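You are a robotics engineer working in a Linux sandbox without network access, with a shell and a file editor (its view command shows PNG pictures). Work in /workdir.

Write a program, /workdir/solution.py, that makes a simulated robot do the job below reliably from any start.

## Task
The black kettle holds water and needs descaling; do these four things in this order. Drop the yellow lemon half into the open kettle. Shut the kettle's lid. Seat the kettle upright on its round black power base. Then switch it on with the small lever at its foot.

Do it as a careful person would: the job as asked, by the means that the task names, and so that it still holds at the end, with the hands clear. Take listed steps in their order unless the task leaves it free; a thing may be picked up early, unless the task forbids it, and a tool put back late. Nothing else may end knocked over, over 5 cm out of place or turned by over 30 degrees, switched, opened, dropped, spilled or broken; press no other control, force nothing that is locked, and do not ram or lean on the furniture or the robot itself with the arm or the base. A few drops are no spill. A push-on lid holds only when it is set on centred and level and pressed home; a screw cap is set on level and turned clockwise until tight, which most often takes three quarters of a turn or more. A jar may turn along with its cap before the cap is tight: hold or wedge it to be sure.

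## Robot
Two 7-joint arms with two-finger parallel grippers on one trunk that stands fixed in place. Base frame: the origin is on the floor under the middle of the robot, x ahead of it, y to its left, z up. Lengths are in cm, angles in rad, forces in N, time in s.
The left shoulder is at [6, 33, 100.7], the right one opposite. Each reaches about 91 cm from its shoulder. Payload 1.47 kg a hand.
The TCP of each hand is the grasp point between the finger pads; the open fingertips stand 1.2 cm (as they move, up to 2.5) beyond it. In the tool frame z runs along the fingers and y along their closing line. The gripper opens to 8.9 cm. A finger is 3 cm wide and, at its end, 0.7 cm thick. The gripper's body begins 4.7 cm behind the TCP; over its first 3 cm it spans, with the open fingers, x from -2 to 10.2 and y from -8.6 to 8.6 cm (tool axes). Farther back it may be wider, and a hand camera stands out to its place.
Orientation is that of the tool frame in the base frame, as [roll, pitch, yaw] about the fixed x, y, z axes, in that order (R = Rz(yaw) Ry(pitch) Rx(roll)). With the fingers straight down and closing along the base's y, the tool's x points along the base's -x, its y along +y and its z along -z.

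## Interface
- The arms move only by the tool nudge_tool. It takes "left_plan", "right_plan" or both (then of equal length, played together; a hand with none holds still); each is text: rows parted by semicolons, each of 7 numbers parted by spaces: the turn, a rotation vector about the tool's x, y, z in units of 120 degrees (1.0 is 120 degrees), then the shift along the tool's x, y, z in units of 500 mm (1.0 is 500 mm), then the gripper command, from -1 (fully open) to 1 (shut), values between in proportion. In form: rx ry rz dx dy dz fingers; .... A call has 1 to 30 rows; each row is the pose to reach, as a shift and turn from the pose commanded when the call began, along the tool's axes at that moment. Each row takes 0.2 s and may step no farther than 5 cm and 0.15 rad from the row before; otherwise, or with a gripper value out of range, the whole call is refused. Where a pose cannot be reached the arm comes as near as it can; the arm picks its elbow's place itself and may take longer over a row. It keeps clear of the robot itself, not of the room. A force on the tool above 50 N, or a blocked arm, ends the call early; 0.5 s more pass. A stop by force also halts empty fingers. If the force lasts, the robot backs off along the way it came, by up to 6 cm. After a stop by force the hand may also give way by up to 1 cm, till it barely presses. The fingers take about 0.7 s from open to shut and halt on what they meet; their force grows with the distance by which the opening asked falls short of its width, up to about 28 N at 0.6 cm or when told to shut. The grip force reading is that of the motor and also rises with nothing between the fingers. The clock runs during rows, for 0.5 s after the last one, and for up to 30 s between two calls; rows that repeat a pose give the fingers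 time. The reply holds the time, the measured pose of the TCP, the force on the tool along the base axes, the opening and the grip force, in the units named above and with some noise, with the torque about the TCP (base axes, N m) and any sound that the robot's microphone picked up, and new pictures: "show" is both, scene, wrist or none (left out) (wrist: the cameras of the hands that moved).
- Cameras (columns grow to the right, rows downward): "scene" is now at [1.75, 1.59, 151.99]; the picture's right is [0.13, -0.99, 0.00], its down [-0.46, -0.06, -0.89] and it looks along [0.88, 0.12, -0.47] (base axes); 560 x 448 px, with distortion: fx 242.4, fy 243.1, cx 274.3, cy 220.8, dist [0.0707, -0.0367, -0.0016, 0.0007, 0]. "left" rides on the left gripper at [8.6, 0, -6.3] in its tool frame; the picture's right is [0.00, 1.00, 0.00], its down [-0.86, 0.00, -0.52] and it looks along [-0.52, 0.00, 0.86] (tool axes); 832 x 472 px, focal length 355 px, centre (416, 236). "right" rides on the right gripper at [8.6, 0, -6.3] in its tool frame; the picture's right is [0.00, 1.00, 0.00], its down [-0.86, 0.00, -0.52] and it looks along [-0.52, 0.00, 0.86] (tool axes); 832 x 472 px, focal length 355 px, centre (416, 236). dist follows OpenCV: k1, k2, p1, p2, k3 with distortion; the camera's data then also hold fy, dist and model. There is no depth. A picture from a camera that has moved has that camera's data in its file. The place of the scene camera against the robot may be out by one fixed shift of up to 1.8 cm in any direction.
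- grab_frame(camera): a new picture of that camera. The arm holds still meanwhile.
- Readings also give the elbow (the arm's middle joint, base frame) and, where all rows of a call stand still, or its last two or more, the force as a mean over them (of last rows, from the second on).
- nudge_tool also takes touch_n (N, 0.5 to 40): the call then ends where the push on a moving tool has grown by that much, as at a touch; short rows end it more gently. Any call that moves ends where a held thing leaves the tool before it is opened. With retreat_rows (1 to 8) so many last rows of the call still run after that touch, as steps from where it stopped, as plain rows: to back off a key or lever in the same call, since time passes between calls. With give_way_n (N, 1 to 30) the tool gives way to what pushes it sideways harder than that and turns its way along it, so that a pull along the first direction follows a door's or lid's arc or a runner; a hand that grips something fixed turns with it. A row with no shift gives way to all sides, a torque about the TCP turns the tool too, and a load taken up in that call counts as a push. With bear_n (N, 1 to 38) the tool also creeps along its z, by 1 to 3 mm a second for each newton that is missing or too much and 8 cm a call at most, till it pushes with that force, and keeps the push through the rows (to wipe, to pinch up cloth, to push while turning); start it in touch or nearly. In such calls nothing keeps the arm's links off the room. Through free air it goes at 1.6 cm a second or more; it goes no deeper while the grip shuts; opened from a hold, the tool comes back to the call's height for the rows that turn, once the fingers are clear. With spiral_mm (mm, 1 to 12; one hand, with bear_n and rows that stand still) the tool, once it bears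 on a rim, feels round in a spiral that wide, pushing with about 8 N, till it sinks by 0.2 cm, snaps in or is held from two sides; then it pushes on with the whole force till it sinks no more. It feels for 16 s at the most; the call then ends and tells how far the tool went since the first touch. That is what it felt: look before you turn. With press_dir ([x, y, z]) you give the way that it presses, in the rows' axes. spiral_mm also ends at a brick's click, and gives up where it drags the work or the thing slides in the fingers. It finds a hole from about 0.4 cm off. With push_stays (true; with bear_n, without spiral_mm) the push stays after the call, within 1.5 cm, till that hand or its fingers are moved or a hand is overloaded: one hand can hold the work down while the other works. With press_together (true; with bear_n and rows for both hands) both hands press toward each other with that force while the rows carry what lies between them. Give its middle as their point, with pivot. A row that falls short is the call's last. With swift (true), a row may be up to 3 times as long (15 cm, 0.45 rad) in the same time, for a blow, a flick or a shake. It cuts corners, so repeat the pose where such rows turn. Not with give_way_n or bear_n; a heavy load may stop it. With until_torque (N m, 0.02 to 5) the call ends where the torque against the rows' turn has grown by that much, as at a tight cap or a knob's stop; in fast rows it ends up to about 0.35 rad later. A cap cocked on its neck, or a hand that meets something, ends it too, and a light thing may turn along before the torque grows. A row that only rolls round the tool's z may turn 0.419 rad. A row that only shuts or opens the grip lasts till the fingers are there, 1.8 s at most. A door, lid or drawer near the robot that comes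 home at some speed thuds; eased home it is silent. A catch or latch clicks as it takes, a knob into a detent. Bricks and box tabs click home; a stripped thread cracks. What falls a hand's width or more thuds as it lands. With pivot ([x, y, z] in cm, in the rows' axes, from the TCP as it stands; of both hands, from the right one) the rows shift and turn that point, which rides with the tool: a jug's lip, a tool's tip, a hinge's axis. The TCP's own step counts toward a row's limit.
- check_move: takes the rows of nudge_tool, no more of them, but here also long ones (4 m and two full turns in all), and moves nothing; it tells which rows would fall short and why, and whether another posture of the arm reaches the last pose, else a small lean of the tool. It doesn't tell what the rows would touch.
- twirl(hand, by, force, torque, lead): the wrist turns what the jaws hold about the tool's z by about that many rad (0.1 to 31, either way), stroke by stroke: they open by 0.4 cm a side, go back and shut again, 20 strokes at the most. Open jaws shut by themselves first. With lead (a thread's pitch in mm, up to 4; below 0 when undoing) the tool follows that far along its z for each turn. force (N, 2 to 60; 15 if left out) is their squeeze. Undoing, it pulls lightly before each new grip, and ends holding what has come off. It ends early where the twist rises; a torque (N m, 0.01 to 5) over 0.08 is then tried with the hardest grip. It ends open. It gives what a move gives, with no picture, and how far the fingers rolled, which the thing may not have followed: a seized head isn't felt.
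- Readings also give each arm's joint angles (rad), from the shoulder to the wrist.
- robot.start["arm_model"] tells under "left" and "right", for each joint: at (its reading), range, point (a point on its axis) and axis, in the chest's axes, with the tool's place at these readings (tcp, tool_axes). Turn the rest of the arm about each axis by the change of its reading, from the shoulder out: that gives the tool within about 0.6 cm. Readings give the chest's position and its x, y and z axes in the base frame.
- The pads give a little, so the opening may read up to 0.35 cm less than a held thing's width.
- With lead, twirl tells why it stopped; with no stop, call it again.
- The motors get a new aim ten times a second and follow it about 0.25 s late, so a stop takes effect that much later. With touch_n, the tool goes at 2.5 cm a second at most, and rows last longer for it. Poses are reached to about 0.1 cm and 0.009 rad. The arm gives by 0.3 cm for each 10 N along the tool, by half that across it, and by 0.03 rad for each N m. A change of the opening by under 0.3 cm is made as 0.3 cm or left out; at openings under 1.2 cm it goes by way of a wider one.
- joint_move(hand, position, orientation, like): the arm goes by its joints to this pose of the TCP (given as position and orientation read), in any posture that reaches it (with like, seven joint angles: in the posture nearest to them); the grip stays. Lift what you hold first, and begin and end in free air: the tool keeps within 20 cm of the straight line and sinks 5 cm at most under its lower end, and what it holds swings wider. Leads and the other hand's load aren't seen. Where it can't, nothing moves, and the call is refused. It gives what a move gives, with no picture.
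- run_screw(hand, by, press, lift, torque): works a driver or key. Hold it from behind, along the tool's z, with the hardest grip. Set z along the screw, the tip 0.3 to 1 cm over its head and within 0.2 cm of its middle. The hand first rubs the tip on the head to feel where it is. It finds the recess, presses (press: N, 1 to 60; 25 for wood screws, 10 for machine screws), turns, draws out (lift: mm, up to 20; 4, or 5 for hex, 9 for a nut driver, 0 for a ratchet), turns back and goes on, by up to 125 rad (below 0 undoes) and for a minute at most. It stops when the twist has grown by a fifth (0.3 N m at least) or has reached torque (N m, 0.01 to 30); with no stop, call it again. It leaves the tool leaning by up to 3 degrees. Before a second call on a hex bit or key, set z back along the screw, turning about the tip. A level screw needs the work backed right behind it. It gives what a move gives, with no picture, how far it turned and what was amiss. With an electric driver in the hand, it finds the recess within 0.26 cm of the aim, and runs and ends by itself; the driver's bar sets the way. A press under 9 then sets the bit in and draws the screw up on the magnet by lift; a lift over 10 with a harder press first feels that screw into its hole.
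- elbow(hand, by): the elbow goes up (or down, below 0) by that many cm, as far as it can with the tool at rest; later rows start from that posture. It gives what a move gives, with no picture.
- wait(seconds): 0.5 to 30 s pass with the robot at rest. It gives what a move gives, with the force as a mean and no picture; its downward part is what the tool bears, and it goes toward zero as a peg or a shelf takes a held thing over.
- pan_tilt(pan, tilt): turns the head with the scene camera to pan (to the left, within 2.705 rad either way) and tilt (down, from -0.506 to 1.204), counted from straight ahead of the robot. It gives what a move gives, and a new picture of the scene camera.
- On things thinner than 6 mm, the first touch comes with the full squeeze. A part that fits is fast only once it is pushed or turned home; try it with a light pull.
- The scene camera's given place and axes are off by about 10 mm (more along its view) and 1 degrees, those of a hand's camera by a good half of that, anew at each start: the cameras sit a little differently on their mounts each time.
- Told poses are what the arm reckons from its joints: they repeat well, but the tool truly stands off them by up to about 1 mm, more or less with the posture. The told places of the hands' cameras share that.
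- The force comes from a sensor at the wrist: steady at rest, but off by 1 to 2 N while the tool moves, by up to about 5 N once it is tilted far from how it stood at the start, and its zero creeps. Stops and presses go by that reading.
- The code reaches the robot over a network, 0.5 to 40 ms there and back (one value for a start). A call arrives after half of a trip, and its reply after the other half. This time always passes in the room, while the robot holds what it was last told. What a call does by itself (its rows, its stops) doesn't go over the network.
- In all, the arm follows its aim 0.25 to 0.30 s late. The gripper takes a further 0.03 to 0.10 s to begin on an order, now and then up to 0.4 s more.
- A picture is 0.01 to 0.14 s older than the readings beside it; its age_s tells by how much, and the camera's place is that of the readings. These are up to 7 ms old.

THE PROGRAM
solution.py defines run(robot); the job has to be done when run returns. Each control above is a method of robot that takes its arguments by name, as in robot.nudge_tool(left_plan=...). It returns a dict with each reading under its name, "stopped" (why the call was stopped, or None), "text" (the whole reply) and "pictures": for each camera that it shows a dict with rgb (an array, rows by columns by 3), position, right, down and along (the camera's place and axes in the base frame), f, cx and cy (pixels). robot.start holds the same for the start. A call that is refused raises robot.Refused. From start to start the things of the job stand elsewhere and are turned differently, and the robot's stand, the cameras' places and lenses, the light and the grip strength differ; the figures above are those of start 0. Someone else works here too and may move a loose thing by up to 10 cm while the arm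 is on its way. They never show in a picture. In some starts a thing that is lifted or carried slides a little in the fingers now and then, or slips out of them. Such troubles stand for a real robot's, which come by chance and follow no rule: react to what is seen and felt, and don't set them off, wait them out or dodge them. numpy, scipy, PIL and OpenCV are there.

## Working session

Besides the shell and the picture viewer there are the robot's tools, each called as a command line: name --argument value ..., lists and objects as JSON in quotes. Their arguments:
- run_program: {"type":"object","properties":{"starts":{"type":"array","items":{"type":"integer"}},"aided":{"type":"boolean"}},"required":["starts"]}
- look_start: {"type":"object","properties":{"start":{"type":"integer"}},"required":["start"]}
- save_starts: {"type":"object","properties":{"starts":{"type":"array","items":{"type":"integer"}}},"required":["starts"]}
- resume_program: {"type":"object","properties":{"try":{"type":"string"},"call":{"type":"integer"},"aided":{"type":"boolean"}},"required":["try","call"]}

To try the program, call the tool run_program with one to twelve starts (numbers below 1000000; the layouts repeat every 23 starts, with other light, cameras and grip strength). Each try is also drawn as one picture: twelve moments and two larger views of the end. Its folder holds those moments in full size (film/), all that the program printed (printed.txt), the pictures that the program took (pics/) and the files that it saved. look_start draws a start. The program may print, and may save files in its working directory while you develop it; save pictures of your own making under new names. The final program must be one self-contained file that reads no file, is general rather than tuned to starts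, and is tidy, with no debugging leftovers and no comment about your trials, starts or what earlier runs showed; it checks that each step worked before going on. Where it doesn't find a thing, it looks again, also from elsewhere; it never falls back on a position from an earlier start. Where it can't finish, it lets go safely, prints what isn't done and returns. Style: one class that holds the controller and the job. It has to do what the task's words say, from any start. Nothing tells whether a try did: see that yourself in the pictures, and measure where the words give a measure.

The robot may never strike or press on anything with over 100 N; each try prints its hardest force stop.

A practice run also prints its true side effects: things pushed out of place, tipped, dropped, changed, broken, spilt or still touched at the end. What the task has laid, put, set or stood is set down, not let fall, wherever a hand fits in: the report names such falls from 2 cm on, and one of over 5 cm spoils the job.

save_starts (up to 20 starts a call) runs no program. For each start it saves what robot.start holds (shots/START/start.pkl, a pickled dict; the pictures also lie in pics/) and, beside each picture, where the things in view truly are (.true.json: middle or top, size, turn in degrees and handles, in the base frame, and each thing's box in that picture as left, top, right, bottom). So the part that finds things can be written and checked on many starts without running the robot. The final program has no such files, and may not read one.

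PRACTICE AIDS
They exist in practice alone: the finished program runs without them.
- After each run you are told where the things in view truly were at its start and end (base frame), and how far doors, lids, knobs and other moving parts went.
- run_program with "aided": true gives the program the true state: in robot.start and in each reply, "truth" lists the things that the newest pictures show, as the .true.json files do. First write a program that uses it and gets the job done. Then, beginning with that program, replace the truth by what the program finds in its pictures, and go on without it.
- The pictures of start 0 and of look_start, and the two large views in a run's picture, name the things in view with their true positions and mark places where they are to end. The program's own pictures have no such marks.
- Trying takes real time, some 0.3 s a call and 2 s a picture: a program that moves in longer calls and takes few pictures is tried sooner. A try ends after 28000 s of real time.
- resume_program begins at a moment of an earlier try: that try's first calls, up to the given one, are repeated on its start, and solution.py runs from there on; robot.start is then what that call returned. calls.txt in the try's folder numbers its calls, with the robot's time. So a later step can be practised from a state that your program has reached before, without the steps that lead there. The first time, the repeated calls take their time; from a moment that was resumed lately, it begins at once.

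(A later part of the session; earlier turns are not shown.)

```bash
cd /workdir; ls; wc -l src/*; cat dev/mk.sh; cat src/a_head.py src/b_arm.py
```

```text
dev
pics
runs
shots
solution.py
src
src_v1
start0
  103 src/a_head.py
  140 src/b_arm.py
   62 src/c_things.py
  119 src/d_see.py
  184 src/dd_routes.py
  124 src/e0_job_core.py
  250 src/e_job_see.py
  138 src/f_job_plan.py
  247 src/g_job_steps.py
 1367 total
#!/bin/sh
# usage: mk.sh [extra files]; builds solution.py from src (plus development extras)
cd /workdir && cat src/a_head.py src/b_arm.py src/c_things.py src/d_see.py src/dd_routes.py src/e0_job_core.py src/e_job_see.py src/f_job_plan.py src/g_job_steps.py "$@" > solution.py && python3 -c "exec(open('solution.py').read())" && wc -l solution.py
"""Descale a kettle: lemon in, lid shut, kettle on its base, lever down.

Lengths are in cm and angles in rad. The pose of a thing is (x, y, z, yaw, tilt about x, tilt
about y). A kettle's own x axis runs from the middle of its foot toward its handle. The counter's
own frame lies at its front right corner, x toward the wall and y toward the sink.
"""
import math
from collections import namedtuple
from functools import partial
from itertools import cycle, product

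import cv2
import numpy as np
from scipy import ndimage
from scipy.linalg import block_diag
from scipy.spatial.transform import Rotation

HANDS = ("left", "right")
OTHER = {"left": "right", "right": "left"}
UP = np.array([0.0, 0.0, 1.0])


def unit(v):
    v = np.asarray(v, float)
    return v / (np.linalg.norm(v, axis=-1, keepdims=True) + 1e-12)


def wrap(angle):
    return (angle + np.pi) % (2 * np.pi) - np.pi


def bearing(v):
    return np.arctan2(v[..., 1], v[..., 0])


def _turn(angle, i, j):
    angle = np.asarray(angle, float)
    m = np.zeros(angle.shape + (3, 3))
    m[..., i, i] = m[..., j, j] = np.cos(angle)
    m[..., j, i] = np.sin(angle)
    m[..., i, j] = -m[..., j, i]
    m[..., 3 - i - j, 3 - i - j] = 1.0
    return m


def rot_y(angle):
    return _turn(angle, 2, 0)


def rot_z(angle):
    return _turn(angle, 0, 1)


def rot(vector):
    return Rotation.from_rotvec(vector).as_matrix()


def rotvec(matrix):
    return Rotation.from_matrix(matrix).as_rotvec()


def axes_of(pose):
    return rot([pose[4], pose[5], 0.0]) @ rot_z(pose[3])


def frames_of(scene):
    return {name: (pose[:3], axes_of(pose)) for name, pose in scene.items()}


def placed(pose, points):
    """Points of a thing's own frame, in the base frame."""
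    return np.asarray(points, float) @ axes_of(pose).T + pose[:3]


def pose_of(origin, axes):
    """The pose of a thing that stands about upright."""
    tilt = np.cross(UP, axes[:, 2])
    tilt *= math.acos(min(axes[2, 2], 1.0)) / (np.linalg.norm(tilt) + 1e-12)
    return np.r_[origin, bearing((rot(-tilt) @ axes)[:, 0]), tilt[:2]]


def aim(azimuth, pitch, roll=0.0):
    """Tool axes with the fingers along the azimuth, pitched down; camera on top at roll 0."""
    level = np.array([[0.0, 0.0, 1.0], [0.0, -1.0, 0.0], [1.0, 0.0, 0.0]])
    return rot_z(azimuth) @ rot_y(pitch) @ level @ rot_z(roll)


def lathe(profile, centre=(0.0, 0.0), count=48):
    """Points of a body of revolution, from (radius, height) pairs."""
    a = np.linspace(0, 2 * np.pi, count, endpoint=False)
    return np.vstack([np.c_[centre[0] + r * np.cos(a), centre[1] + r * np.sin(a), np.full(count, z)]
                      for r, z in profile])


def ball(centre, radii):
    profile = [(math.cos(a), math.sin(a)) for a in np.linspace(-1.4, 1.4, 9)]
    return lathe(profile, count=16) * radii + centre


def box(xs, ys, zs):
    return np.array([(x, y, z) for x in xs for y in ys for z in zs], float)


# The arms: two mirrored chains of joints that turn about z, y, z, y, z, y, z.
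SHOULDER = {"left": np.array([6.0, 33.0, 100.7]), "right": np.array([6.0, -33.0, 100.7])}
SIGNS = {"left": np.array([-1.0, 1, -1, 1, -1, 1, -1]), "right": np.ones(7)}
UPPER_ARM = np.array([5.25, 0.0, 29.3])
FOREARM = np.array([-7.75, 0.0, 34.25])
WRIST_TO_TCP = np.array([-7.6, 0.0, 24.68])
FLANGE = np.diag([-1.0, -1.0, 1.0])
LOWEST = np.array([-3.054, -2.024, -3.054, -0.052, -3.054, -1.658, -3.054])
HIGHEST = np.array([3.054, 2.059, 3.054, 3.159, 3.054, 3.106, 3.054])
ELBOW_STRAIGHT = 0.4
REST = np.array([-0.51, -0.58, -0.21, 2.24, 1.39, 1.53, -1.66])
RAISED = np.array([-0.02, -0.45, 0.14, 1.73, 0.58, 0.95, -0.58])
WIDE = np.array([-0.49, -0.6, 0.01, 2.03, 0.71, 1.01, -1.01])
# Places to look from: the posture of both arms and the pan of the head.
VANTAGES = ((REST, 0.1), (RAISED, 0.0), (WIDE, 0.3), (REST, -0.1))
OPEN = 8.9
GIVE_PER_TORQUE = 0.03

# Balls that fill the right arm: the joint that carries each, its place from that joint, its radius.
ARM_BALLS = np.array([
    (2, -5, 0, -8, 5.8), (2, 0, 0, 0, 5.8),
    (3, 0, -8.5, 0, 5.8), (3, -4, -8.5, 6, 5.5), (3, -7.75, -8, 12, 5.8), (3, -7.75, 0, 12.5, 5.6),
    (4, 0, 0, -15, 5), (4, 0, -4, -9, 5), (4, 0, -6.5, -4, 4.5), (4, 0, -6, 0, 4.8),
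    (5, 0, 0.5, 0, 5.2), (5, -6.5, 0, -0.5, 5), (5, -7.6, 0, 5.5, 4.5)])


def chain(hand, joints):
    """Origin and axes of each of the seven joints; the last pair is the tool's pose."""
    joints = np.asarray(joints) * SIGNS[hand]
    axes = [rot_z(joints[..., 0])]
    for k in range(1, 7):
        axes.append(axes[-1] @ (rot_y if k % 2 else rot_z)(joints[..., k]))
    axes[6] = axes[6] @ FLANGE
    elbow = SHOULDER[hand] + axes[2] @ UPPER_ARM
    wrist = elbow + axes[3] @ FOREARM
    shoulder = np.broadcast_to(SHOULDER[hand], elbow.shape)
    origins = [shoulder, shoulder, elbow, elbow, wrist, wrist, wrist + axes[5] @ WRIST_TO_TCP]
    return np.stack(origins, -2), np.stack(axes, -3)


def postures(hand, point, axes):
    """Joint angles that reach a tool pose, for a sweep of the last joint."""
    last = np.linspace(-2.95, 2.95, 61)
    sixth = axes @ FLANGE @ rot_z(-last)
    wrist = point - sixth @ WRIST_TO_TCP - SHOULDER[hand]
    upper, fore = np.linalg.norm(UPPER_ARM), np.linalg.norm(FOREARM)
    bend = ((wrist ** 2).sum(1) - upper ** 2 - fore ** 2) / (2 * upper * fore)
    elbow = np.arccos(np.clip(bend, -1, 1)) + ELBOW_STRAIGHT
    fourth, line = rot_y(elbow), unit(wrist)
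    own_line = unit(UPPER_ARM + fourth @ FOREARM)
    own_hinge = np.broadcast_to([0.0, 1.0, 0.0], line.shape)
    own = np.stack([own_line, own_hinge, np.cross(own_line, own_hinge)], 1)
    # The arm swivels about the shoulder-wrist line until the fifth and sixth axes are square.
    along = (sixth[:, :, 1] * line).sum(1)
    across = sixth[:, :, 1] - along[:, None] * line
    fifth = (own @ fourth[:, :, 2:])[..., 0]
    swivel = -fifth[:, 0] * along / (fifth[:, 2] * np.linalg.norm(across, axis=1) + 1e-9)
    possible = (np.abs(bend) < 1) & (np.abs(swivel) < 1)
    found = []
    for angle in np.arccos(np.clip(swivel, -1, 1)) * [[1], [-1]]:
        normal = (np.cos(angle)[:, None] * unit(across)
                  + np.sin(angle)[:, None] * np.cross(line, unit(across)))
        third = np.stack([line, np.cross(normal, line), normal], 2) @ own
        rest = (third @ fourth).transpose(0, 2, 1) @ sixth
        for s in (1, -1):
            found.append(np.c_[
                np.arctan2(s * third[:, 1, 2], s * third[:, 0, 2]),
                s * np.arccos(np.clip(third[:, 2, 2], -1, 1)),
                np.arctan2(s * third[:, 2, 1], -s * third[:, 2, 0]), elbow,
                np.arctan2(-rest[:, 0, 1], rest[:, 1, 1]),
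                np.arctan2(-rest[:, 2, 0], rest[:, 2, 2]), last][possible])
    found = np.vstack(found) * SIGNS[hand]
    return found[((found > LOWEST) & (found < HIGHEST)).all(1)]


def track(hand, joints, point, axes):
    """The least joint motion that takes the tool to a near pose, and by how much it misses."""
    for _ in range(3):
        origins, frames = chain(hand, joints)
        hinges = np.stack([frames[:, k, :, 1 if k % 2 else 2] for k in range(7)], 1)
        hinges = hinges * SIGNS[hand][:, None]
        slope = np.concatenate([np.cross(hinges, origins[:, 6:] - origins) / 30, hinges], 2)
        miss = np.c_[(point - origins[:, 6]) / 30, np.cross(frames[:, 6], axes, axis=1).sum(2) / 2]
        square = slope.transpose(0, 2, 1) @ slope + 1e-4 * np.eye(6)
        joints = joints + (slope @ np.linalg.solve(square, miss[..., None]))[..., 0]
    return joints, 30 * np.linalg.norm(miss, axis=1)


def stretch(hand, points, axes):
    """How near to its shoulder the wrist can be with the tool at this pose."""
    offset = points - WRIST_TO_TCP[2] * axes[..., 2] - SHOULDER[hand]
    along = (offset * axes[..., 2]).sum(-1)
    across = np.linalg.norm(offset - along[..., None] * axes[..., 2], axis=-1)
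    return np.hypot(along, across + WRIST_TO_TCP[0])


def fingertip(gap):
    """How far the fingertips stand beyond the TCP."""
    return 2.5 - 1.3 * (gap / OPEN) ** 2.5


def sized(centres, radii):
    return np.concatenate([centres, np.broadcast_to(radii, centres[..., :1].shape)], -1)


def hand_balls(points, axes, gap):
    """Balls (x, y, z, radius) that fill the hand; the first ten are its fingers."""
    gap = np.asarray(gap, float)
    tip, half = fingertip(gap), gap / 2
    rows = [(x, side * (half + out), tip - back, radius) for side in (1, -1)
            for x, out, back, radius in ((0.8, 0.35, 0.7, 0.75), (-0.8, 0.35, 0.7, 0.75),
                                         (0, 0.5, 2.6, 1.5), (0, 1.3, 5.2, 1.7), (0, 2.6, 8, 1.7))]
    rows += [(0, side * y, z, radius) for side in (1, -1)
             for y, z, radius in ((2.6, -7.8, 3.0), (2.2, -11.5, 3.7))]
    rows += [(0, 0, -15.5, 4.5), (9.1, 0, -8, 2.4), (5.5, 0, -10.5, 1.6)]
    local = np.stack([np.stack(np.broadcast_arrays(*row, gap)[:4], -1) for row in rows], -2)
    return sized(points[..., None, :] + local[..., :3] @ np.swapaxes(axes, -1, -2), local[..., 3:])


def arm_balls(hand, joints, gap):
    """Balls that fill an arm and then its hand."""
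    origins, axes = chain(hand, joints)
    joint = ARM_BALLS[:, 0].astype(int)
    local = ARM_BALLS[:, 1:4] * [1, SIGNS[hand][0], 1]
    centres = origins[..., joint, :] + (axes[..., joint, :, :] @ local[..., None])[..., 0]
    return np.concatenate([sized(centres, ARM_BALLS[:, 4:]),
                           hand_balls(origins[..., 6, :], axes[..., 6, :, :], gap)], -2)


def clear_of(balls, posts):
    """Each ball's distance to the nearest upright cylinder (x, y, radius, bottom, top)."""
    x, y, z, radius = np.moveaxis(balls, -1, 0).astype(np.float32)
    least = np.full(x.shape, 99.0, np.float32)
    for px, py, width, bottom, top in np.asarray(posts, np.float32):
        side = np.sqrt((x - px) ** 2 + (y - py) ** 2) - width
        over = np.maximum(z - top, bottom - z)
        least = np.minimum(least, np.sqrt(np.maximum(side, 0) ** 2 + np.maximum(over, 0) ** 2))
    return least - radius
```

```bash
cd /workdir; cat src/c_things.py src/d_see.py
```

```text
# The things, each as convex parts in its own frame.
COUNTER_TOP = 91.0
ON_COUNTER = np.array([0, 0, COUNTER_TOP, 0, 0, 0])
COUNTER_DEPTH = 62.0
SINK_BEGINS = 76.0
HINGE = np.array([6.25, 0.0, 19.9])
LID_OPEN = math.radians(82)
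HANDLE_LINE = [(6.5, 17.9), (9.9, 17.9), (11.5, 17.25), (12.17, 15.65), (12.6, 6.9), (11.95, 5.3),
               (10.35, 4.35), (7.5, 3.6)]
LEVER_ANGLE = math.radians(-60)
LEVER = rot_z(LEVER_ANGLE) @ [11.3, 0.0, 2.6]
SEAT_HEIGHT = 1.65
# Nearer than this to the middle of its base, a kettle stands at least partly on it.
ON_BASE = 16.5


def kettle_parts(lid_angle):
    joints = [ball((x, 0, z), 1.06) for x, z in HANDLE_LINE]
    lid = lathe([(5.6, -0.6), (5.8, 0.05), (4.05, 0.65)], centre=(-6.15, 0))
    lid[:, 0] = np.maximum(lid[:, 0], -10.0)
    knob = ball((-7.4, 0, 2.2), (1.2, 1.2, 0.6))
    return [lathe([(7.6, 0), (7.85, 0.6), (7.75, 2), (6.95, 10), (5.85, 19.3)]),
            np.vstack([box([-7.9], [-0.5, 0.5], [19.5]), box([-5.5], [-2.5, 2.5], [19.3]),
                       [-6.5, 0, 16.7]]),
            box([9.7, 12.55], [-1.23, 1.23], [2.1, 2.35]) @ rot_z(LEVER_ANGLE).T,
            *(np.vstack(pair) for pair in zip(joints, joints[1:])),
            *(part @ rot_y(lid_angle).T + HINGE for part in (lid, knob))]


KETTLE_PARTS = {"open": kettle_parts(LID_OPEN), "shut": kettle_parts(0.0)}
PARTS = {"base": [lathe([(8.85, 0), (8.95, 1.2), (8.87, 2.3)])],
         "lemon": [lathe([(2.65, 0), (2.7, 1.2), (2.27, 2.4), (1.5, 3.4), (0.3, 4.35)], count=24)],
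         "counter": [box([0, COUNTER_DEPTH], [0, 100], [0])]}
COLOUR = {"kettle": "black", "base": "black", "counter": "black", "lemon": "yellow",
          "sponge": "green", "bottle": "red"}
# Radius at the foot, radius at the top and height of each thing's bulk.
BULK = {"kettle": (7.8, 5.9, 19.3), "base": (8.9, 8.9, 2.3), "lemon": (2.8, 2.0, 3.4),
        "sponge": (4.2, 4.2, 3.2), "bottle": (2.8, 2.6, 18.0)}

# How much of a thing's outline has to lie on edges for it to count as seen.
SEEN = {"kettle": 0.6, "base": 0.55, "lemon": 0.35, "counter": 0.3}

# What to keep clear of, as upright cylinders (x, y, radius, bottom, top) in the owner's frame.
FITTINGS = {"sponge": (11.8, 63, 6, 0, 3.5), "glass": (37, 60, 4, 0, 15.5),
            "bottle": (50, 60, 5, 0, 26), "plug": (61, 19.8, 2.7, 11, 19.5),
            "tap": (47, 100, 14, 0, 38), "wall": (COUNTER_DEPTH + 3000, 30, 3000, -91, 200)}
KETTLE_POSTS = [(0, 0, 7.8, 0, 5), (0, 0, 7.3, 0, 11), (0, 0, 6.7, 0, 15), (0, 0, 6.1, 0, 19.6),
                (-6.3, 0, 1.7, 17, 19.6), (7.8, 0, 1.2, 2.5, 19), (10, 0, 1.2, 3, 19),
                (12.4, 0, 1.2, 4.5, 18), (LEVER[0], LEVER[1], 1.6, 1, 2.6)]
LID_POSTS = {"shut": [(0, 0, 5.8, 19, 20.6), (-1.2, 0, 1.3, 19, 22.8)],
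             "open": [(5.2, y, 1.0, 19.6, 29.8) for y in np.linspace(-5, 5, 8)]
             + [(7.0, 0, 1.1, 26.2, 28.8)]}
POSTS = {"counter": list(FITTINGS.values()), "base": [(0, 0, 9.0, 0, 2.3)],
         "lemon": [(0, 0, 2.8, 0, 4.3)]}
UNSEEN = (1032, 0, 1000, 0, COUNTER_TOP + 30)
TRUNK = [(-3, 0, 13, 0, 160), (6, 33, 8, 0, 110), (6, -33, 8, 0, 110)]
# Balls (x, y, z, radius) that fill a kettle that is carried.
KETTLE_BALLS = np.vstack([np.c_[lathe([(6.9, 1.0)], count=12), np.ones(12)],
                          [(0, 0, 8, 6.5), (0, 0, 15, 5.8), (12.3, 0, 7, 1.4), (12.3, 0, 16, 1.4),
                           (LEVER[0], LEVER[1], 2.6, 1.5), (5.5, 0, 25, 3)]])


# The cameras sit a little off their told poses; these offsets are estimated along with the things.
CAMERAS = ("scene", "left", "right")
MOUNT_TRUST = np.diag(np.r_[[0.9, 0.9, 1.2] + [0.01] * 3, ([0.35, 0.35, 0.6] + [0.007] * 3) * 2] ** -2)
# How far a pose may stray from its guess in a fit.
STANDING = (4, 4, 0.03, 0.3, 0.001, 0.001)
ADRIFT = (4, 4, 2, 0.3, 0.1, 0.1)
FIXED = (0.02, 0.02, 0.02, 0.001, 0.001, 0.001)
Fit = namedtuple("Fit", "pose mounts trust support")


def prepared(picture):
    """A picture with one channel for each colour; a thing is higher in its own than around it."""
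    red, green, blue = cv2.split(cv2.GaussianBlur(picture["rgb"].astype(np.float32), (0, 0), 0.9))
    total = red + green + blue + 45
    view = dict(picture, axes=np.c_[picture["right"], picture["down"], picture["along"]])
    view["black"] = -np.log(total)
    view["yellow"] = 3 * np.maximum(np.minimum(red, green) - blue - np.abs(red - green) / 2, 0) / total
    view["green"] = 5 * np.maximum(green - np.maximum(red, blue), 0) / total
    view["red"] = 2 * np.maximum(red - 1.3 * np.maximum(green, blue), 0) / total
    return view


def project(view, mount, points):
    """Pixels of base-frame points, for a camera that is off its told pose by mount."""
    seen = ((points - view["position"]) @ view["axes"] - mount[:3]) @ rot(mount[3:])
    depth = np.maximum(seen[..., 2], 1.0)
    x, y = seen[..., 0] / depth, seen[..., 1] / depth
    if "dist" in view:
        k1, k2, p1, p2, k3 = view["dist"][:5]
        r = np.minimum(x * x + y * y, 2.2)
        radial = 1 + r * (k1 + r * (k2 + r * k3))
        x, y = (x * radial + 2 * p1 * x * y + p2 * (r + 2 * x * x),
                y * radial + 2 * p2 * x * y + p1 * (r + 2 * y * y))
    return np.stack([view["cx"] + view["f"] * x, view["cy"] + view.get("fy", view["f"]) * y], -1)


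def sample(image, pixels, outside=0.0):
    return ndimage.map_coordinates(image, [pixels[..., 1], pixels[..., 0]], order=1, cval=outside)


def paint(mask, pixels, value=1.0):
    hull = cv2.convexHull(np.round(np.clip(pixels, -5000, 5000)).astype(np.int32))
    cv2.fillConvexPoly(mask, hull, value)


def pixels_per_cm(view, point):
    return view["f"] / max((point - view["position"]) @ view["axes"][:, 2], 5.0)


def outline(view, mount, pose, parts, hidden):
    """Visible points on the outline of convex parts, in their own frame, with outward normals."""
    covered = hidden.copy()
    spacing = np.clip(0.6 * pixels_per_cm(view, pose[:3]), 3.0, 5.0)
    points, pixels, normals = [], [], []
    for part in parts:
        flat = np.clip(project(view, mount, placed(pose, part)), -5000, 5000)
        paint(covered, flat)
        ring = cv2.convexHull(flat.astype(np.float32), returnPoints=False)[:, 0]
        ring = np.r_[ring, ring[0]]
        sides = np.diff(flat[ring], axis=0)
        ends = np.cumsum(np.linalg.norm(sides, axis=1) + 1e-9)
        places = np.arange(0, ends[-1], spacing)
        side = np.searchsorted(ends, places)
        share = ((ends[side] - places) / (np.linalg.norm(sides[side], axis=1) + 1e-9))[:, None]
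        points.append(part[ring[side]] * share + part[ring[side + 1]] * (1 - share))
        pixels.append(flat[ring[side]] * share + flat[ring[side + 1]] * (1 - share))
        normals.append(unit(sides[side, ::-1] * [1, -1]))
    points, pixels, normals = np.vstack(points), np.vstack(pixels), np.vstack(normals)
    visible = (sample(covered, pixels + 2.5 * normals, 1.0) + sample(hidden, pixels, 1.0)) == 0
    return points[visible], normals[visible]


def edge(image, pixels, normals):
    """How steeply the image falls along the normals, where it does not change across them."""
    across = normals[..., ::-1] * [1, -1]
    fall = sample(image, pixels - normals) - sample(image, pixels + normals)
    skew = sample(image, pixels - across) - sample(image, pixels + across)
    fall = fall * fall ** 2 / (fall ** 2 + 4 * skew ** 2 + 1e-9)
    return np.maximum(fall, -0.5 * fall)


def sureness(fall):
    return fall ** 2 / (fall ** 2 + 0.07 ** 2)


def nearest_edges(image, pixels, normals, reach):
    """Offset along each normal to its best edge within reach (pixels), and how sure that is."""
    steps = np.linspace(-reach, reach, int(4 * reach) + 1)
    fall = edge(image, pixels[:, None] + steps[:, None] * normals[:, None], normals[:, None])
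    middle = fall[:, 1:-1]
    peaks = (middle >= fall[:, :-2]) & (middle >= fall[:, 2:])
    score = peaks * np.sqrt(middle) * np.exp(-(steps[1:-1] / reach) ** 2)
    best = score.argmax(1) + 1
    before, peak, after = (fall[np.arange(len(best)), best + k] for k in (-1, 0, 1))
    nudge = np.clip((after - before) / (4 * peak - 2 * before - 2 * after + 1e-9), -0.5, 0.5)
    return steps[best] + nudge * (steps[1] - steps[0]), sureness(peak) * (score.max(1) > 0)


def best_shift(image, pixels, normals, reach):
    """The shift in the picture, within reach (pixels), that lays most of an outline on edges."""
    thin = slice(None, None, 1 + len(pixels) // 90)
    steps = np.linspace(-reach, reach, 2 * min(int(reach / 1.4) + 1, 16) + 1)
    shifts = np.stack(np.meshgrid(steps, steps), -1).reshape(-1, 1, 2)
    score = sureness(edge(image, pixels[thin] + shifts, normals[thin])).mean(1)
    score *= 1 - 0.15 * (shifts[:, 0] ** 2).sum(1) / reach ** 2
    return shifts[score.argmax(), 0], score.max()


def differ(name, pose, other):
    """Whether two poses of a thing are farther apart than pictures err."""
    turned = name == "kettle" and abs(wrap(pose[3] - other[3])) > 0.15
    return turned or np.linalg.norm(pose[:2] - other[:2]) > 2.5


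def slopes(function, values, step=1e-3):
    here = function(values)
    return np.stack([(function(values + d) - here) / step for d in step * np.eye(len(values))], -1)
```

```bash
cd /workdir; cat src/e0_job_core.py src/e_job_see.py
```

```text
class Setback(Exception):
    """A step did not go as meant; it is begun anew."""


class Descaler:
    """Sees the kitchen, plans the arms' routes and does the job."""

    def __init__(self, robot):
        self.robot = robot
        self.state = dict(robot.start)
        self.asked = {hand: OPEN for hand in HANDS}
        self.sounds = ""
        self.random = np.random.default_rng(0)
        self.mounts = np.zeros(6 * len(CAMERAS))
        self.mount_trust = MOUNT_TRUST
        self.views = []
        self.poses = {}
        self.lid = "open"
        self.hold = None
        self.way_out = []
        self.lemon_way = None
        self.fell_over_mouth = False
        self.lemon_inside = False
        self.switched_on = False
        self.shifts = 0
        self.slants = cycle((0.0, 1.1, -1.1))

    # ---------------------------------------------------------------- moving

    def call(self, control, **arguments):
        try:
            reply = getattr(self.robot, control)(**arguments)
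        except self.robot.Refused as refusal:
            raise Setback(f"{control} was refused: {refusal}") from refusal
        self.state.update(reply)
        lines = reply["text"].splitlines()
        self.sounds += "".join(line for line in lines if line.startswith("heard"))
        return reply

    def tool(self, hand):
        return (np.array(self.state[hand + "_position"]),
                Rotation.from_euler("xyz", self.state[hand + "_orientation"]).as_matrix())

    def joints(self, hand):
        return np.array(self.state[hand + "_joint angles"])

    def gap(self, hand):
        return self.state[hand + "_finger_gap"]

    def force(self, hand):
        return np.array(self.state[hand + "_ft_force"])

    def lemon_hand(self):
        """The hand that holds the lemon, if one does."""
        for hand in HANDS:
            if self.asked[hand] == LEMON_GRIP and self.gap(hand) > LEMON_GRIP + 0.15:
                return hand
        return None

    def rows(self, hand, turns, shifts, **options):
        """Plays turns and shifts in the tool's axes; returns why the arm was stopped, if it was."""
        fingers = np.full(len(turns), 1 - 2 * self.asked[hand] / OPEN)
        table = np.c_[turns / (2 * np.pi / 3), shifts / 50, fingers]
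        text = "; ".join(" ".join(f"{value:.5f}" for value in row) for row in table)
        return self.call("nudge_tool", **{hand + "_plan": text}, **options)["stopped"]

    def grip(self, hand, gap):
        if gap != self.asked[hand] or abs(gap - self.gap(hand)) > 0.5:
            self.asked[hand] = gap
            self.rows(hand, np.zeros((3, 3)), np.zeros((3, 3)))

    def remaining(self, hand, point, axes):
        """The turn and the shift, in the tool's axes, that take it to a pose."""
        here, frame = self.tool(hand)
        unloaded = rot(-GIVE_PER_TORQUE * np.array(self.state[hand + "_moment"])) @ frame
        return rotvec(axes @ frame.T) @ unloaded, (point - here) @ unloaded

    def move(self, hand, point, axes, pace=3.0, **options):
        """Takes the tool through free air along a straight line, at about pace cm a row."""
        for attempt in range(8):
            turn, shift = self.remaining(hand, point, axes)
            miss = max(np.linalg.norm(shift), 30 * np.linalg.norm(turn))
            if miss < 0.25 + 0.15 * attempt:
                return
            part = min(1.0, 27 * pace / miss)
            count = math.ceil(part * miss / pace) + 1
            shares = part * (1 - np.cos(np.pi * np.r_[1:count + 1, count] / count))[:, None] / 2
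            stopped = self.rows(hand, shares * turn, shares * shift, **options)
            if stopped or np.linalg.norm(self.force(hand)) > 24:
                raise Setback(stopped or f"the {hand} hand presses on something")
        raise Setback(f"the {hand} arm falls short")

    def feel(self, hand, point, axes, force, pace=0.5):
        """Takes the tool slowly toward a pose; tells whether it met something on the way."""
        for _ in range(2):
            turn, shift = self.remaining(hand, point, axes)
            miss = max(np.linalg.norm(shift), 30 * np.linalg.norm(turn))
            if miss > 0.3:
                count = min(math.ceil(miss / pace), 29)
                shares = np.r_[1:count + 1, count][:, None] / count
                if self.rows(hand, shares * turn, shares * shift, touch_n=force):
                    return True
        return False

    def travel(self, hand, goal):
        """Takes an arm by its joints to a posture, round whatever is in the way."""
        for _ in range(6):
            if np.abs(goal - self.joints(hand)).max() < 0.2:
                return
            for joints in self.legs(hand, goal):
                point, axes = (each[6] for each in chain(hand, joints))
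                angles = Rotation.from_matrix(axes).as_euler("xyz")
                try:
                    reply = self.call("joint_move", hand=hand, position=point.tolist(),
                                      orientation=angles.tolist(), like=joints.tolist())
                except Setback:
                    break
                if reply["stopped"]:
                    raise Setback(reply["stopped"])
                if np.abs(joints - self.joints(hand)).max() > 0.3:
                    break
        if np.linalg.norm(self.tool(hand)[0] - chain(hand, goal)[0][6]) > 3:
            raise Setback(f"the {hand} arm finds no way")

    # ---------------------------------------------------------------- seeing

    def snap(self, camera):
        """A new picture, with a mask of where the robot itself is in it."""
        view = prepared(self.call("grab_frame", camera=camera)["pictures"][camera])
        view["mount"] = 6 * CAMERAS.index(camera) + np.arange(6)
        view["robot"] = np.zeros(view["black"].shape, np.float32)
        circle = lathe([(1.0, 0.0)], count=12)[:, :2]
        for hand in HANDS:
            for *centre, radius in arm_balls(hand, self.joints(hand), self.gap(hand)):
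                ray = np.array(centre) - view["position"]
                if ray @ view["axes"][:, 2] > radius + 1:
                    side = unit(np.cross(ray, view["axes"][:, 1]))
                    rim = centre + (1.1 * radius + 0.4) * circle @ [side, unit(np.cross(ray, side))]
                    paint(view["robot"], self.pixels(view, rim))
        return view

    def pixels(self, view, points):
        return project(view, self.mounts[view["mount"]], points)

    def parts(self, name):
        return KETTLE_PARTS[self.lid] if name == "kettle" else PARTS[name]

    def hidden(self, view, name):
        """Where the robot or another black thing hides a thing or blends with it."""
        mask = view["robot"].copy()
        for other in ("kettle", "base"):
            if other != name and other in self.poses and (other, name) != ("base", "lemon"):
                for part in self.parts(other):
                    paint(mask, self.pixels(view, placed(self.poses[other], part)))
        return mask

    def sweep(self, name, views):
        """The places on the counter where a thing's bulk stands out most from what is round it."""
        foot, head, height = BULK[name]
        places = np.stack(np.meshgrid(np.arange(25, 130, 1.25), np.arange(-55, 75, 1.25),
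                                      [COUNTER_TOP]), -1)
        near = np.linspace(-1.3, 1.3, 7)
        up = np.linspace(0.1, 0.9, 1 + int(height / 4))
        angles = np.r_[near, near + np.pi, 0 * up + np.pi / 2, 0 * up - np.pi / 2]
        shares = np.r_[0 * near, 0 * near + 1, up, up]
        score = 0
        for view in views:
            toward = view["position"] - places
            around = np.arctan2(toward[..., 1], toward[..., 0]) + angles
            outward = np.stack([np.cos(around), np.sin(around), 0 * around], -1)
            rim = (places + outward * (foot + (head - foot) * shares)[:, None]
                   + (height * shares)[:, None] * UP)
            inner, outer = (self.pixels(view, rim + outward * way) for way in (-1.3, 1.5))
            image, hidden = view[COLOUR[name]], self.hidden(view, name)
            clear = sample(hidden, inner, 1.0) + sample(hidden, outer, 1.0) == 0
            contrast = np.tanh((sample(image, inner) - sample(image, outer)) / 0.3)
            score = score + (clear * contrast).sum(-1) / (clear.sum(-1) + 0.3 * len(angles))
        peaks = (score == ndimage.maximum_filter(score, 7)) & (score > 0.45)
        return [np.r_[place, 0, 0, 0] for place in places[peaks, 0][np.argsort(-score[peaks])[:3]]]

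    def headings(self, pose, views):
        """The two turns of a kettle at this place that suit the pictures best."""
        yaws = np.linspace(-np.pi, np.pi, 24, endpoint=False)
        score = np.zeros(len(yaws))
        for view in views:
            hidden = self.hidden(view, "kettle")
            for k, yaw in enumerate(yaws):
                turned = np.r_[pose[:3], yaw, 0, 0]
                points, normals = outline(view, self.mounts[view["mount"]], turned,
                                          self.parts("kettle"), hidden)
                if len(points) > 10:
                    reach = 2.2 * pixels_per_cm(view, pose[:3])
                    pixels = self.pixels(view, placed(turned, points))
                    score[k] += best_shift(view["black"], pixels, normals, reach)[1]
        score *= (score >= np.roll(score, 1)) & (score >= np.roll(score, -1))
        return [np.r_[pose[:3], yaw, 0, 0] for yaw in yaws[np.argsort(-score)[:2]]]

    def fit(self, parts, colour, views, masks, pose, play):
        """Draws a thing's outline onto the edges of all views, and the cameras' mounts with it."""
        start = np.r_[self.mounts, pose]
        guess = start.copy()
        prior = block_diag(self.mount_trust, np.diag(np.asarray(play, float) ** -2))
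        for search, reach in ((3.0, 4), (1.2, 4), (0, 5), (0, 4), (0, 3), (0, 2)):
            trust, pull, votes = prior.copy(), prior @ (start - guess), []
            for view, hidden in zip(views, masks):
                own = np.r_[view["mount"], -6:0]
                points, normals = outline(view, guess[own[:6]], guess[-6:], parts, hidden)
                if len(points) < 8:
                    continue

                def shown(values):
                    return project(view, values[:6], placed(values[6:], points))

                image, pixels = view[colour], shown(guess[own])
                scale = min(pixels_per_cm(view, placed(guess[-6:], points.mean(0))), 10.0)
                shift = best_shift(image, pixels, normals, search * scale)[0] if search else np.zeros(2)
                offsets, sure = nearest_edges(image, pixels + shift, normals, reach)
                noise = max(0.7, 0.1 * scale)
                sure = sure / (1 + (offsets / (2 * noise)) ** 4)
                votes.append(sure)
                weights = 0.2 * sure * sure.mean() ** 2 / noise ** 2
                slope = (slopes(shown, guess[own]) * normals[..., None]).sum(1)
                trust[np.ix_(own, own)] += slope.T @ (slope * weights[:, None])
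                pull[own] += slope.T @ (weights * (offsets + normals @ shift))
            guess += np.linalg.solve(trust, pull)
        supports = sorted((sure.sum() / (len(sure) + 4) for sure in votes), reverse=True) + [0, 0]
        return Fit(guess[-6:], guess[:-6], np.linalg.inv(np.linalg.inv(trust)[:-6, :-6]),
                   0.7 * supports[0] + 0.3 * supports[1])

    def adopt(self, fit):
        self.mounts = fit.mounts
        self.mount_trust = 0.97 * fit.trust + 0.03 * MOUNT_TRUST

    def calibrate(self, hand, view):
        """Fits a hand's camera to its own open fingertips."""
        point, axes = self.tool(hand)
        tips, mask = [], np.zeros_like(view["robot"])
        for side in (1, -1):
            tips.append(box([-1.46, 1.46], [side * 4.43, side * 5.17], [-0.4, 1.16]) @ axes.T)
            root = box([-1.8, 1.8], [side * 4.2, side * 6], [-3, -0.2]) @ axes.T
            paint(mask, self.pixels(view, point + root))
        fit = self.fit(tips, "black", [view], [mask], np.r_[point, 0, 0, 0], FIXED)
        if fit.support > 0.35:
            self.adopt(fit)

    def guesses(self, name):
        """Poses to begin a fit from, when a thing is not where it was last seen."""
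        views = self.views
        if name == "counter":
            own = np.array([FITTINGS[mark][:2] + (0,) for mark in ("sponge", "bottle")])
            poses = []
            for sponge, bottle in product(self.sweep("sponge", views), self.sweep("bottle", views)):
                if abs(np.linalg.norm(bottle - sponge) - np.linalg.norm(own[1] - own[0])) < 5:
                    yaw = bearing(bottle - sponge) - bearing(own[1] - own[0])
                    corner = (sponge + bottle)[:3] / 2 - rot_z(yaw) @ own.mean(0)
                    poses.append(np.r_[corner, yaw, 0, 0])
            return poses
        places = self.sweep(name, views)
        if name == "kettle":
            return [pose for place in places[:2] for pose in self.headings(place, views)]
        return places

    def find(self, name):
        """Updates a thing's pose from the last pictures; tells whether they show it."""
        fit = partial(self.fit, self.parts(name), COLOUR[name], self.views,
                      [self.hidden(view, name) for view in self.views])
        last, held, fits = self.poses.get(name), name == "kettle" and self.hold, []
        if last is not None:
            if held or name == "kettle" and self.apart("kettle", "base") < ON_BASE:
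                fits.append(fit(last, ADRIFT))
            else:
                fits.append(fit(last * [1, 1, 0, 1, 0, 0] + ON_COUNTER, STANDING))
        if not fits or fits[0].support < 0.68 and not held:
            fits += [fit(pose, STANDING) for pose in self.guesses(name)]
        # Under a hovering kettle the base's outline is unclear: only a plain move of it counts.
        hovering = name == "base" and self.hold and self.apart("kettle", "base") < 14

        def merit(each):
            if last is not None and not differ(name, each.pose, last):
                return 0 if hovering else each.support + 0.08
            return each.support

        best = max(fits, key=merit, default=None)
        if not best or merit(best) < SEEN[name]:
            return False
        self.poses[name] = best.pose
        self.adopt(best)
        return True

    def apart(self, one, other):
        if one in self.poses and other in self.poses:
            return np.linalg.norm(self.poses[one][:2] - self.poses[other][:2])
        return np.inf

    def lid_standing(self):
        """How well the last pictures show the outline of an open lid above the kettle, from 0 to 1."""
        pose, votes = self.poses["kettle"], [np.zeros(5)]
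        for view in self.views:
            points, normals = outline(view, self.mounts[view["mount"]], pose, KETTLE_PARTS["open"],
                                      view["robot"])
            high = points[:, 2] > 23.5
            pixels = self.pixels(view, placed(pose, points[high]))
            votes.append(nearest_edges(view["black"], pixels, normals[high], 2)[1])
        return np.concatenate(votes).mean()

    def look(self, *names):
        """Takes a picture with each camera and places the things anew; returns those not seen."""
        self.views = [self.snap(camera) for camera in CAMERAS]
        for hand, view in zip(HANDS, self.views[1:]):
            if self.gap(hand) > OPEN - 0.15:
                self.calibrate(hand, view)
        if self.hold:
            self.follow_hand()
        known, trust = set(self.poses), self.mount_trust
        wanted = [name for name in SEEN if name in names or name in known - {"counter"}]
        # A thing seen for the first time corrects the cameras' mounts, so all are fitted again.
        for _ in range(2):
            self.mount_trust = trust
            missing = [name for name in wanted if not self.find(name) and name in names]
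            if set(self.poses) == known:
                break
        if self.hold:
            self.note_hold(self.hold.hand)
        return missing

    def note_hold(self, hand):
        """Notes how the kettle sits in a hand."""
        (point, axes), kettle = self.tool(hand), self.poses["kettle"]
        self.hold = Hold(hand, (kettle[:3] - point) @ axes, axes.T @ axes_of(kettle))

    def follow_hand(self):
        point, axes = self.tool(self.hold.hand)
        self.poses["kettle"] = pose_of(point + axes @ self.hold.offset, axes @ self.hold.axes)

    def survey(self, *names):
        """Looks with the arms out of the way, from several places if need be; tells what lacks."""
        for posture, pan in VANTAGES:
            for hand in HANDS:
                self.travel(hand, posture)
                if hand != self.lemon_hand():
                    self.grip(hand, OPEN)
            self.call("pan_tilt", pan=pan, tilt=0.65)
            missing = self.look(*names)
            if "kettle" in names and "kettle" not in missing:
                self.lid = "open" if self.lid_standing() > 0.35 else "shut"
            names = missing
            if not names:
                break
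        return names

    def lemon_shows_inside(self):
        """Whether the last pictures show a yellow spot through the kettle's mouth."""
        mouth = placed(self.poses["kettle"], lathe([(5.0, 19.3)]))
        for view in self.views:
            mask = np.zeros_like(view["robot"])
            paint(mask, self.pixels(view, mouth))
            blur = 0.4 * pixels_per_cm(view, self.poses["kettle"][:3])
            red, green, blue = cv2.GaussianBlur(np.float32(view["rgb"]), (0, 0), blur)[mask > 0].T
            yellow = (np.minimum(red, green) - blue) / (red + green + blue + 8)
            if len(yellow) > 50 and yellow.max() - np.median(yellow) > 0.12:
                return True
        return False

    def lamp_glow(self):
        """By how much the brightest spot on the lever outshines a ring round it, in the last pictures."""
        glow = 0.0
        grid = box(np.linspace(-0.9, 0.9, 13), np.linspace(-0.9, 0.9, 13), [-0.4, -0.9]) + LEVER
        spots = placed(self.poses["kettle"], grid)
        for view in self.views:
            blue = cv2.GaussianBlur(view["rgb"][..., 2].astype(np.float32), (0, 0), 0.7)
            ring = sample(blue, self.pixels(view, spots[:, None] + lathe([(0.95, 0)], count=10)), 255.0)
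            glow = max(glow, (sample(blue, self.pixels(view, spots)) - np.sort(ring)[:, -3]).max())
        return glow
```

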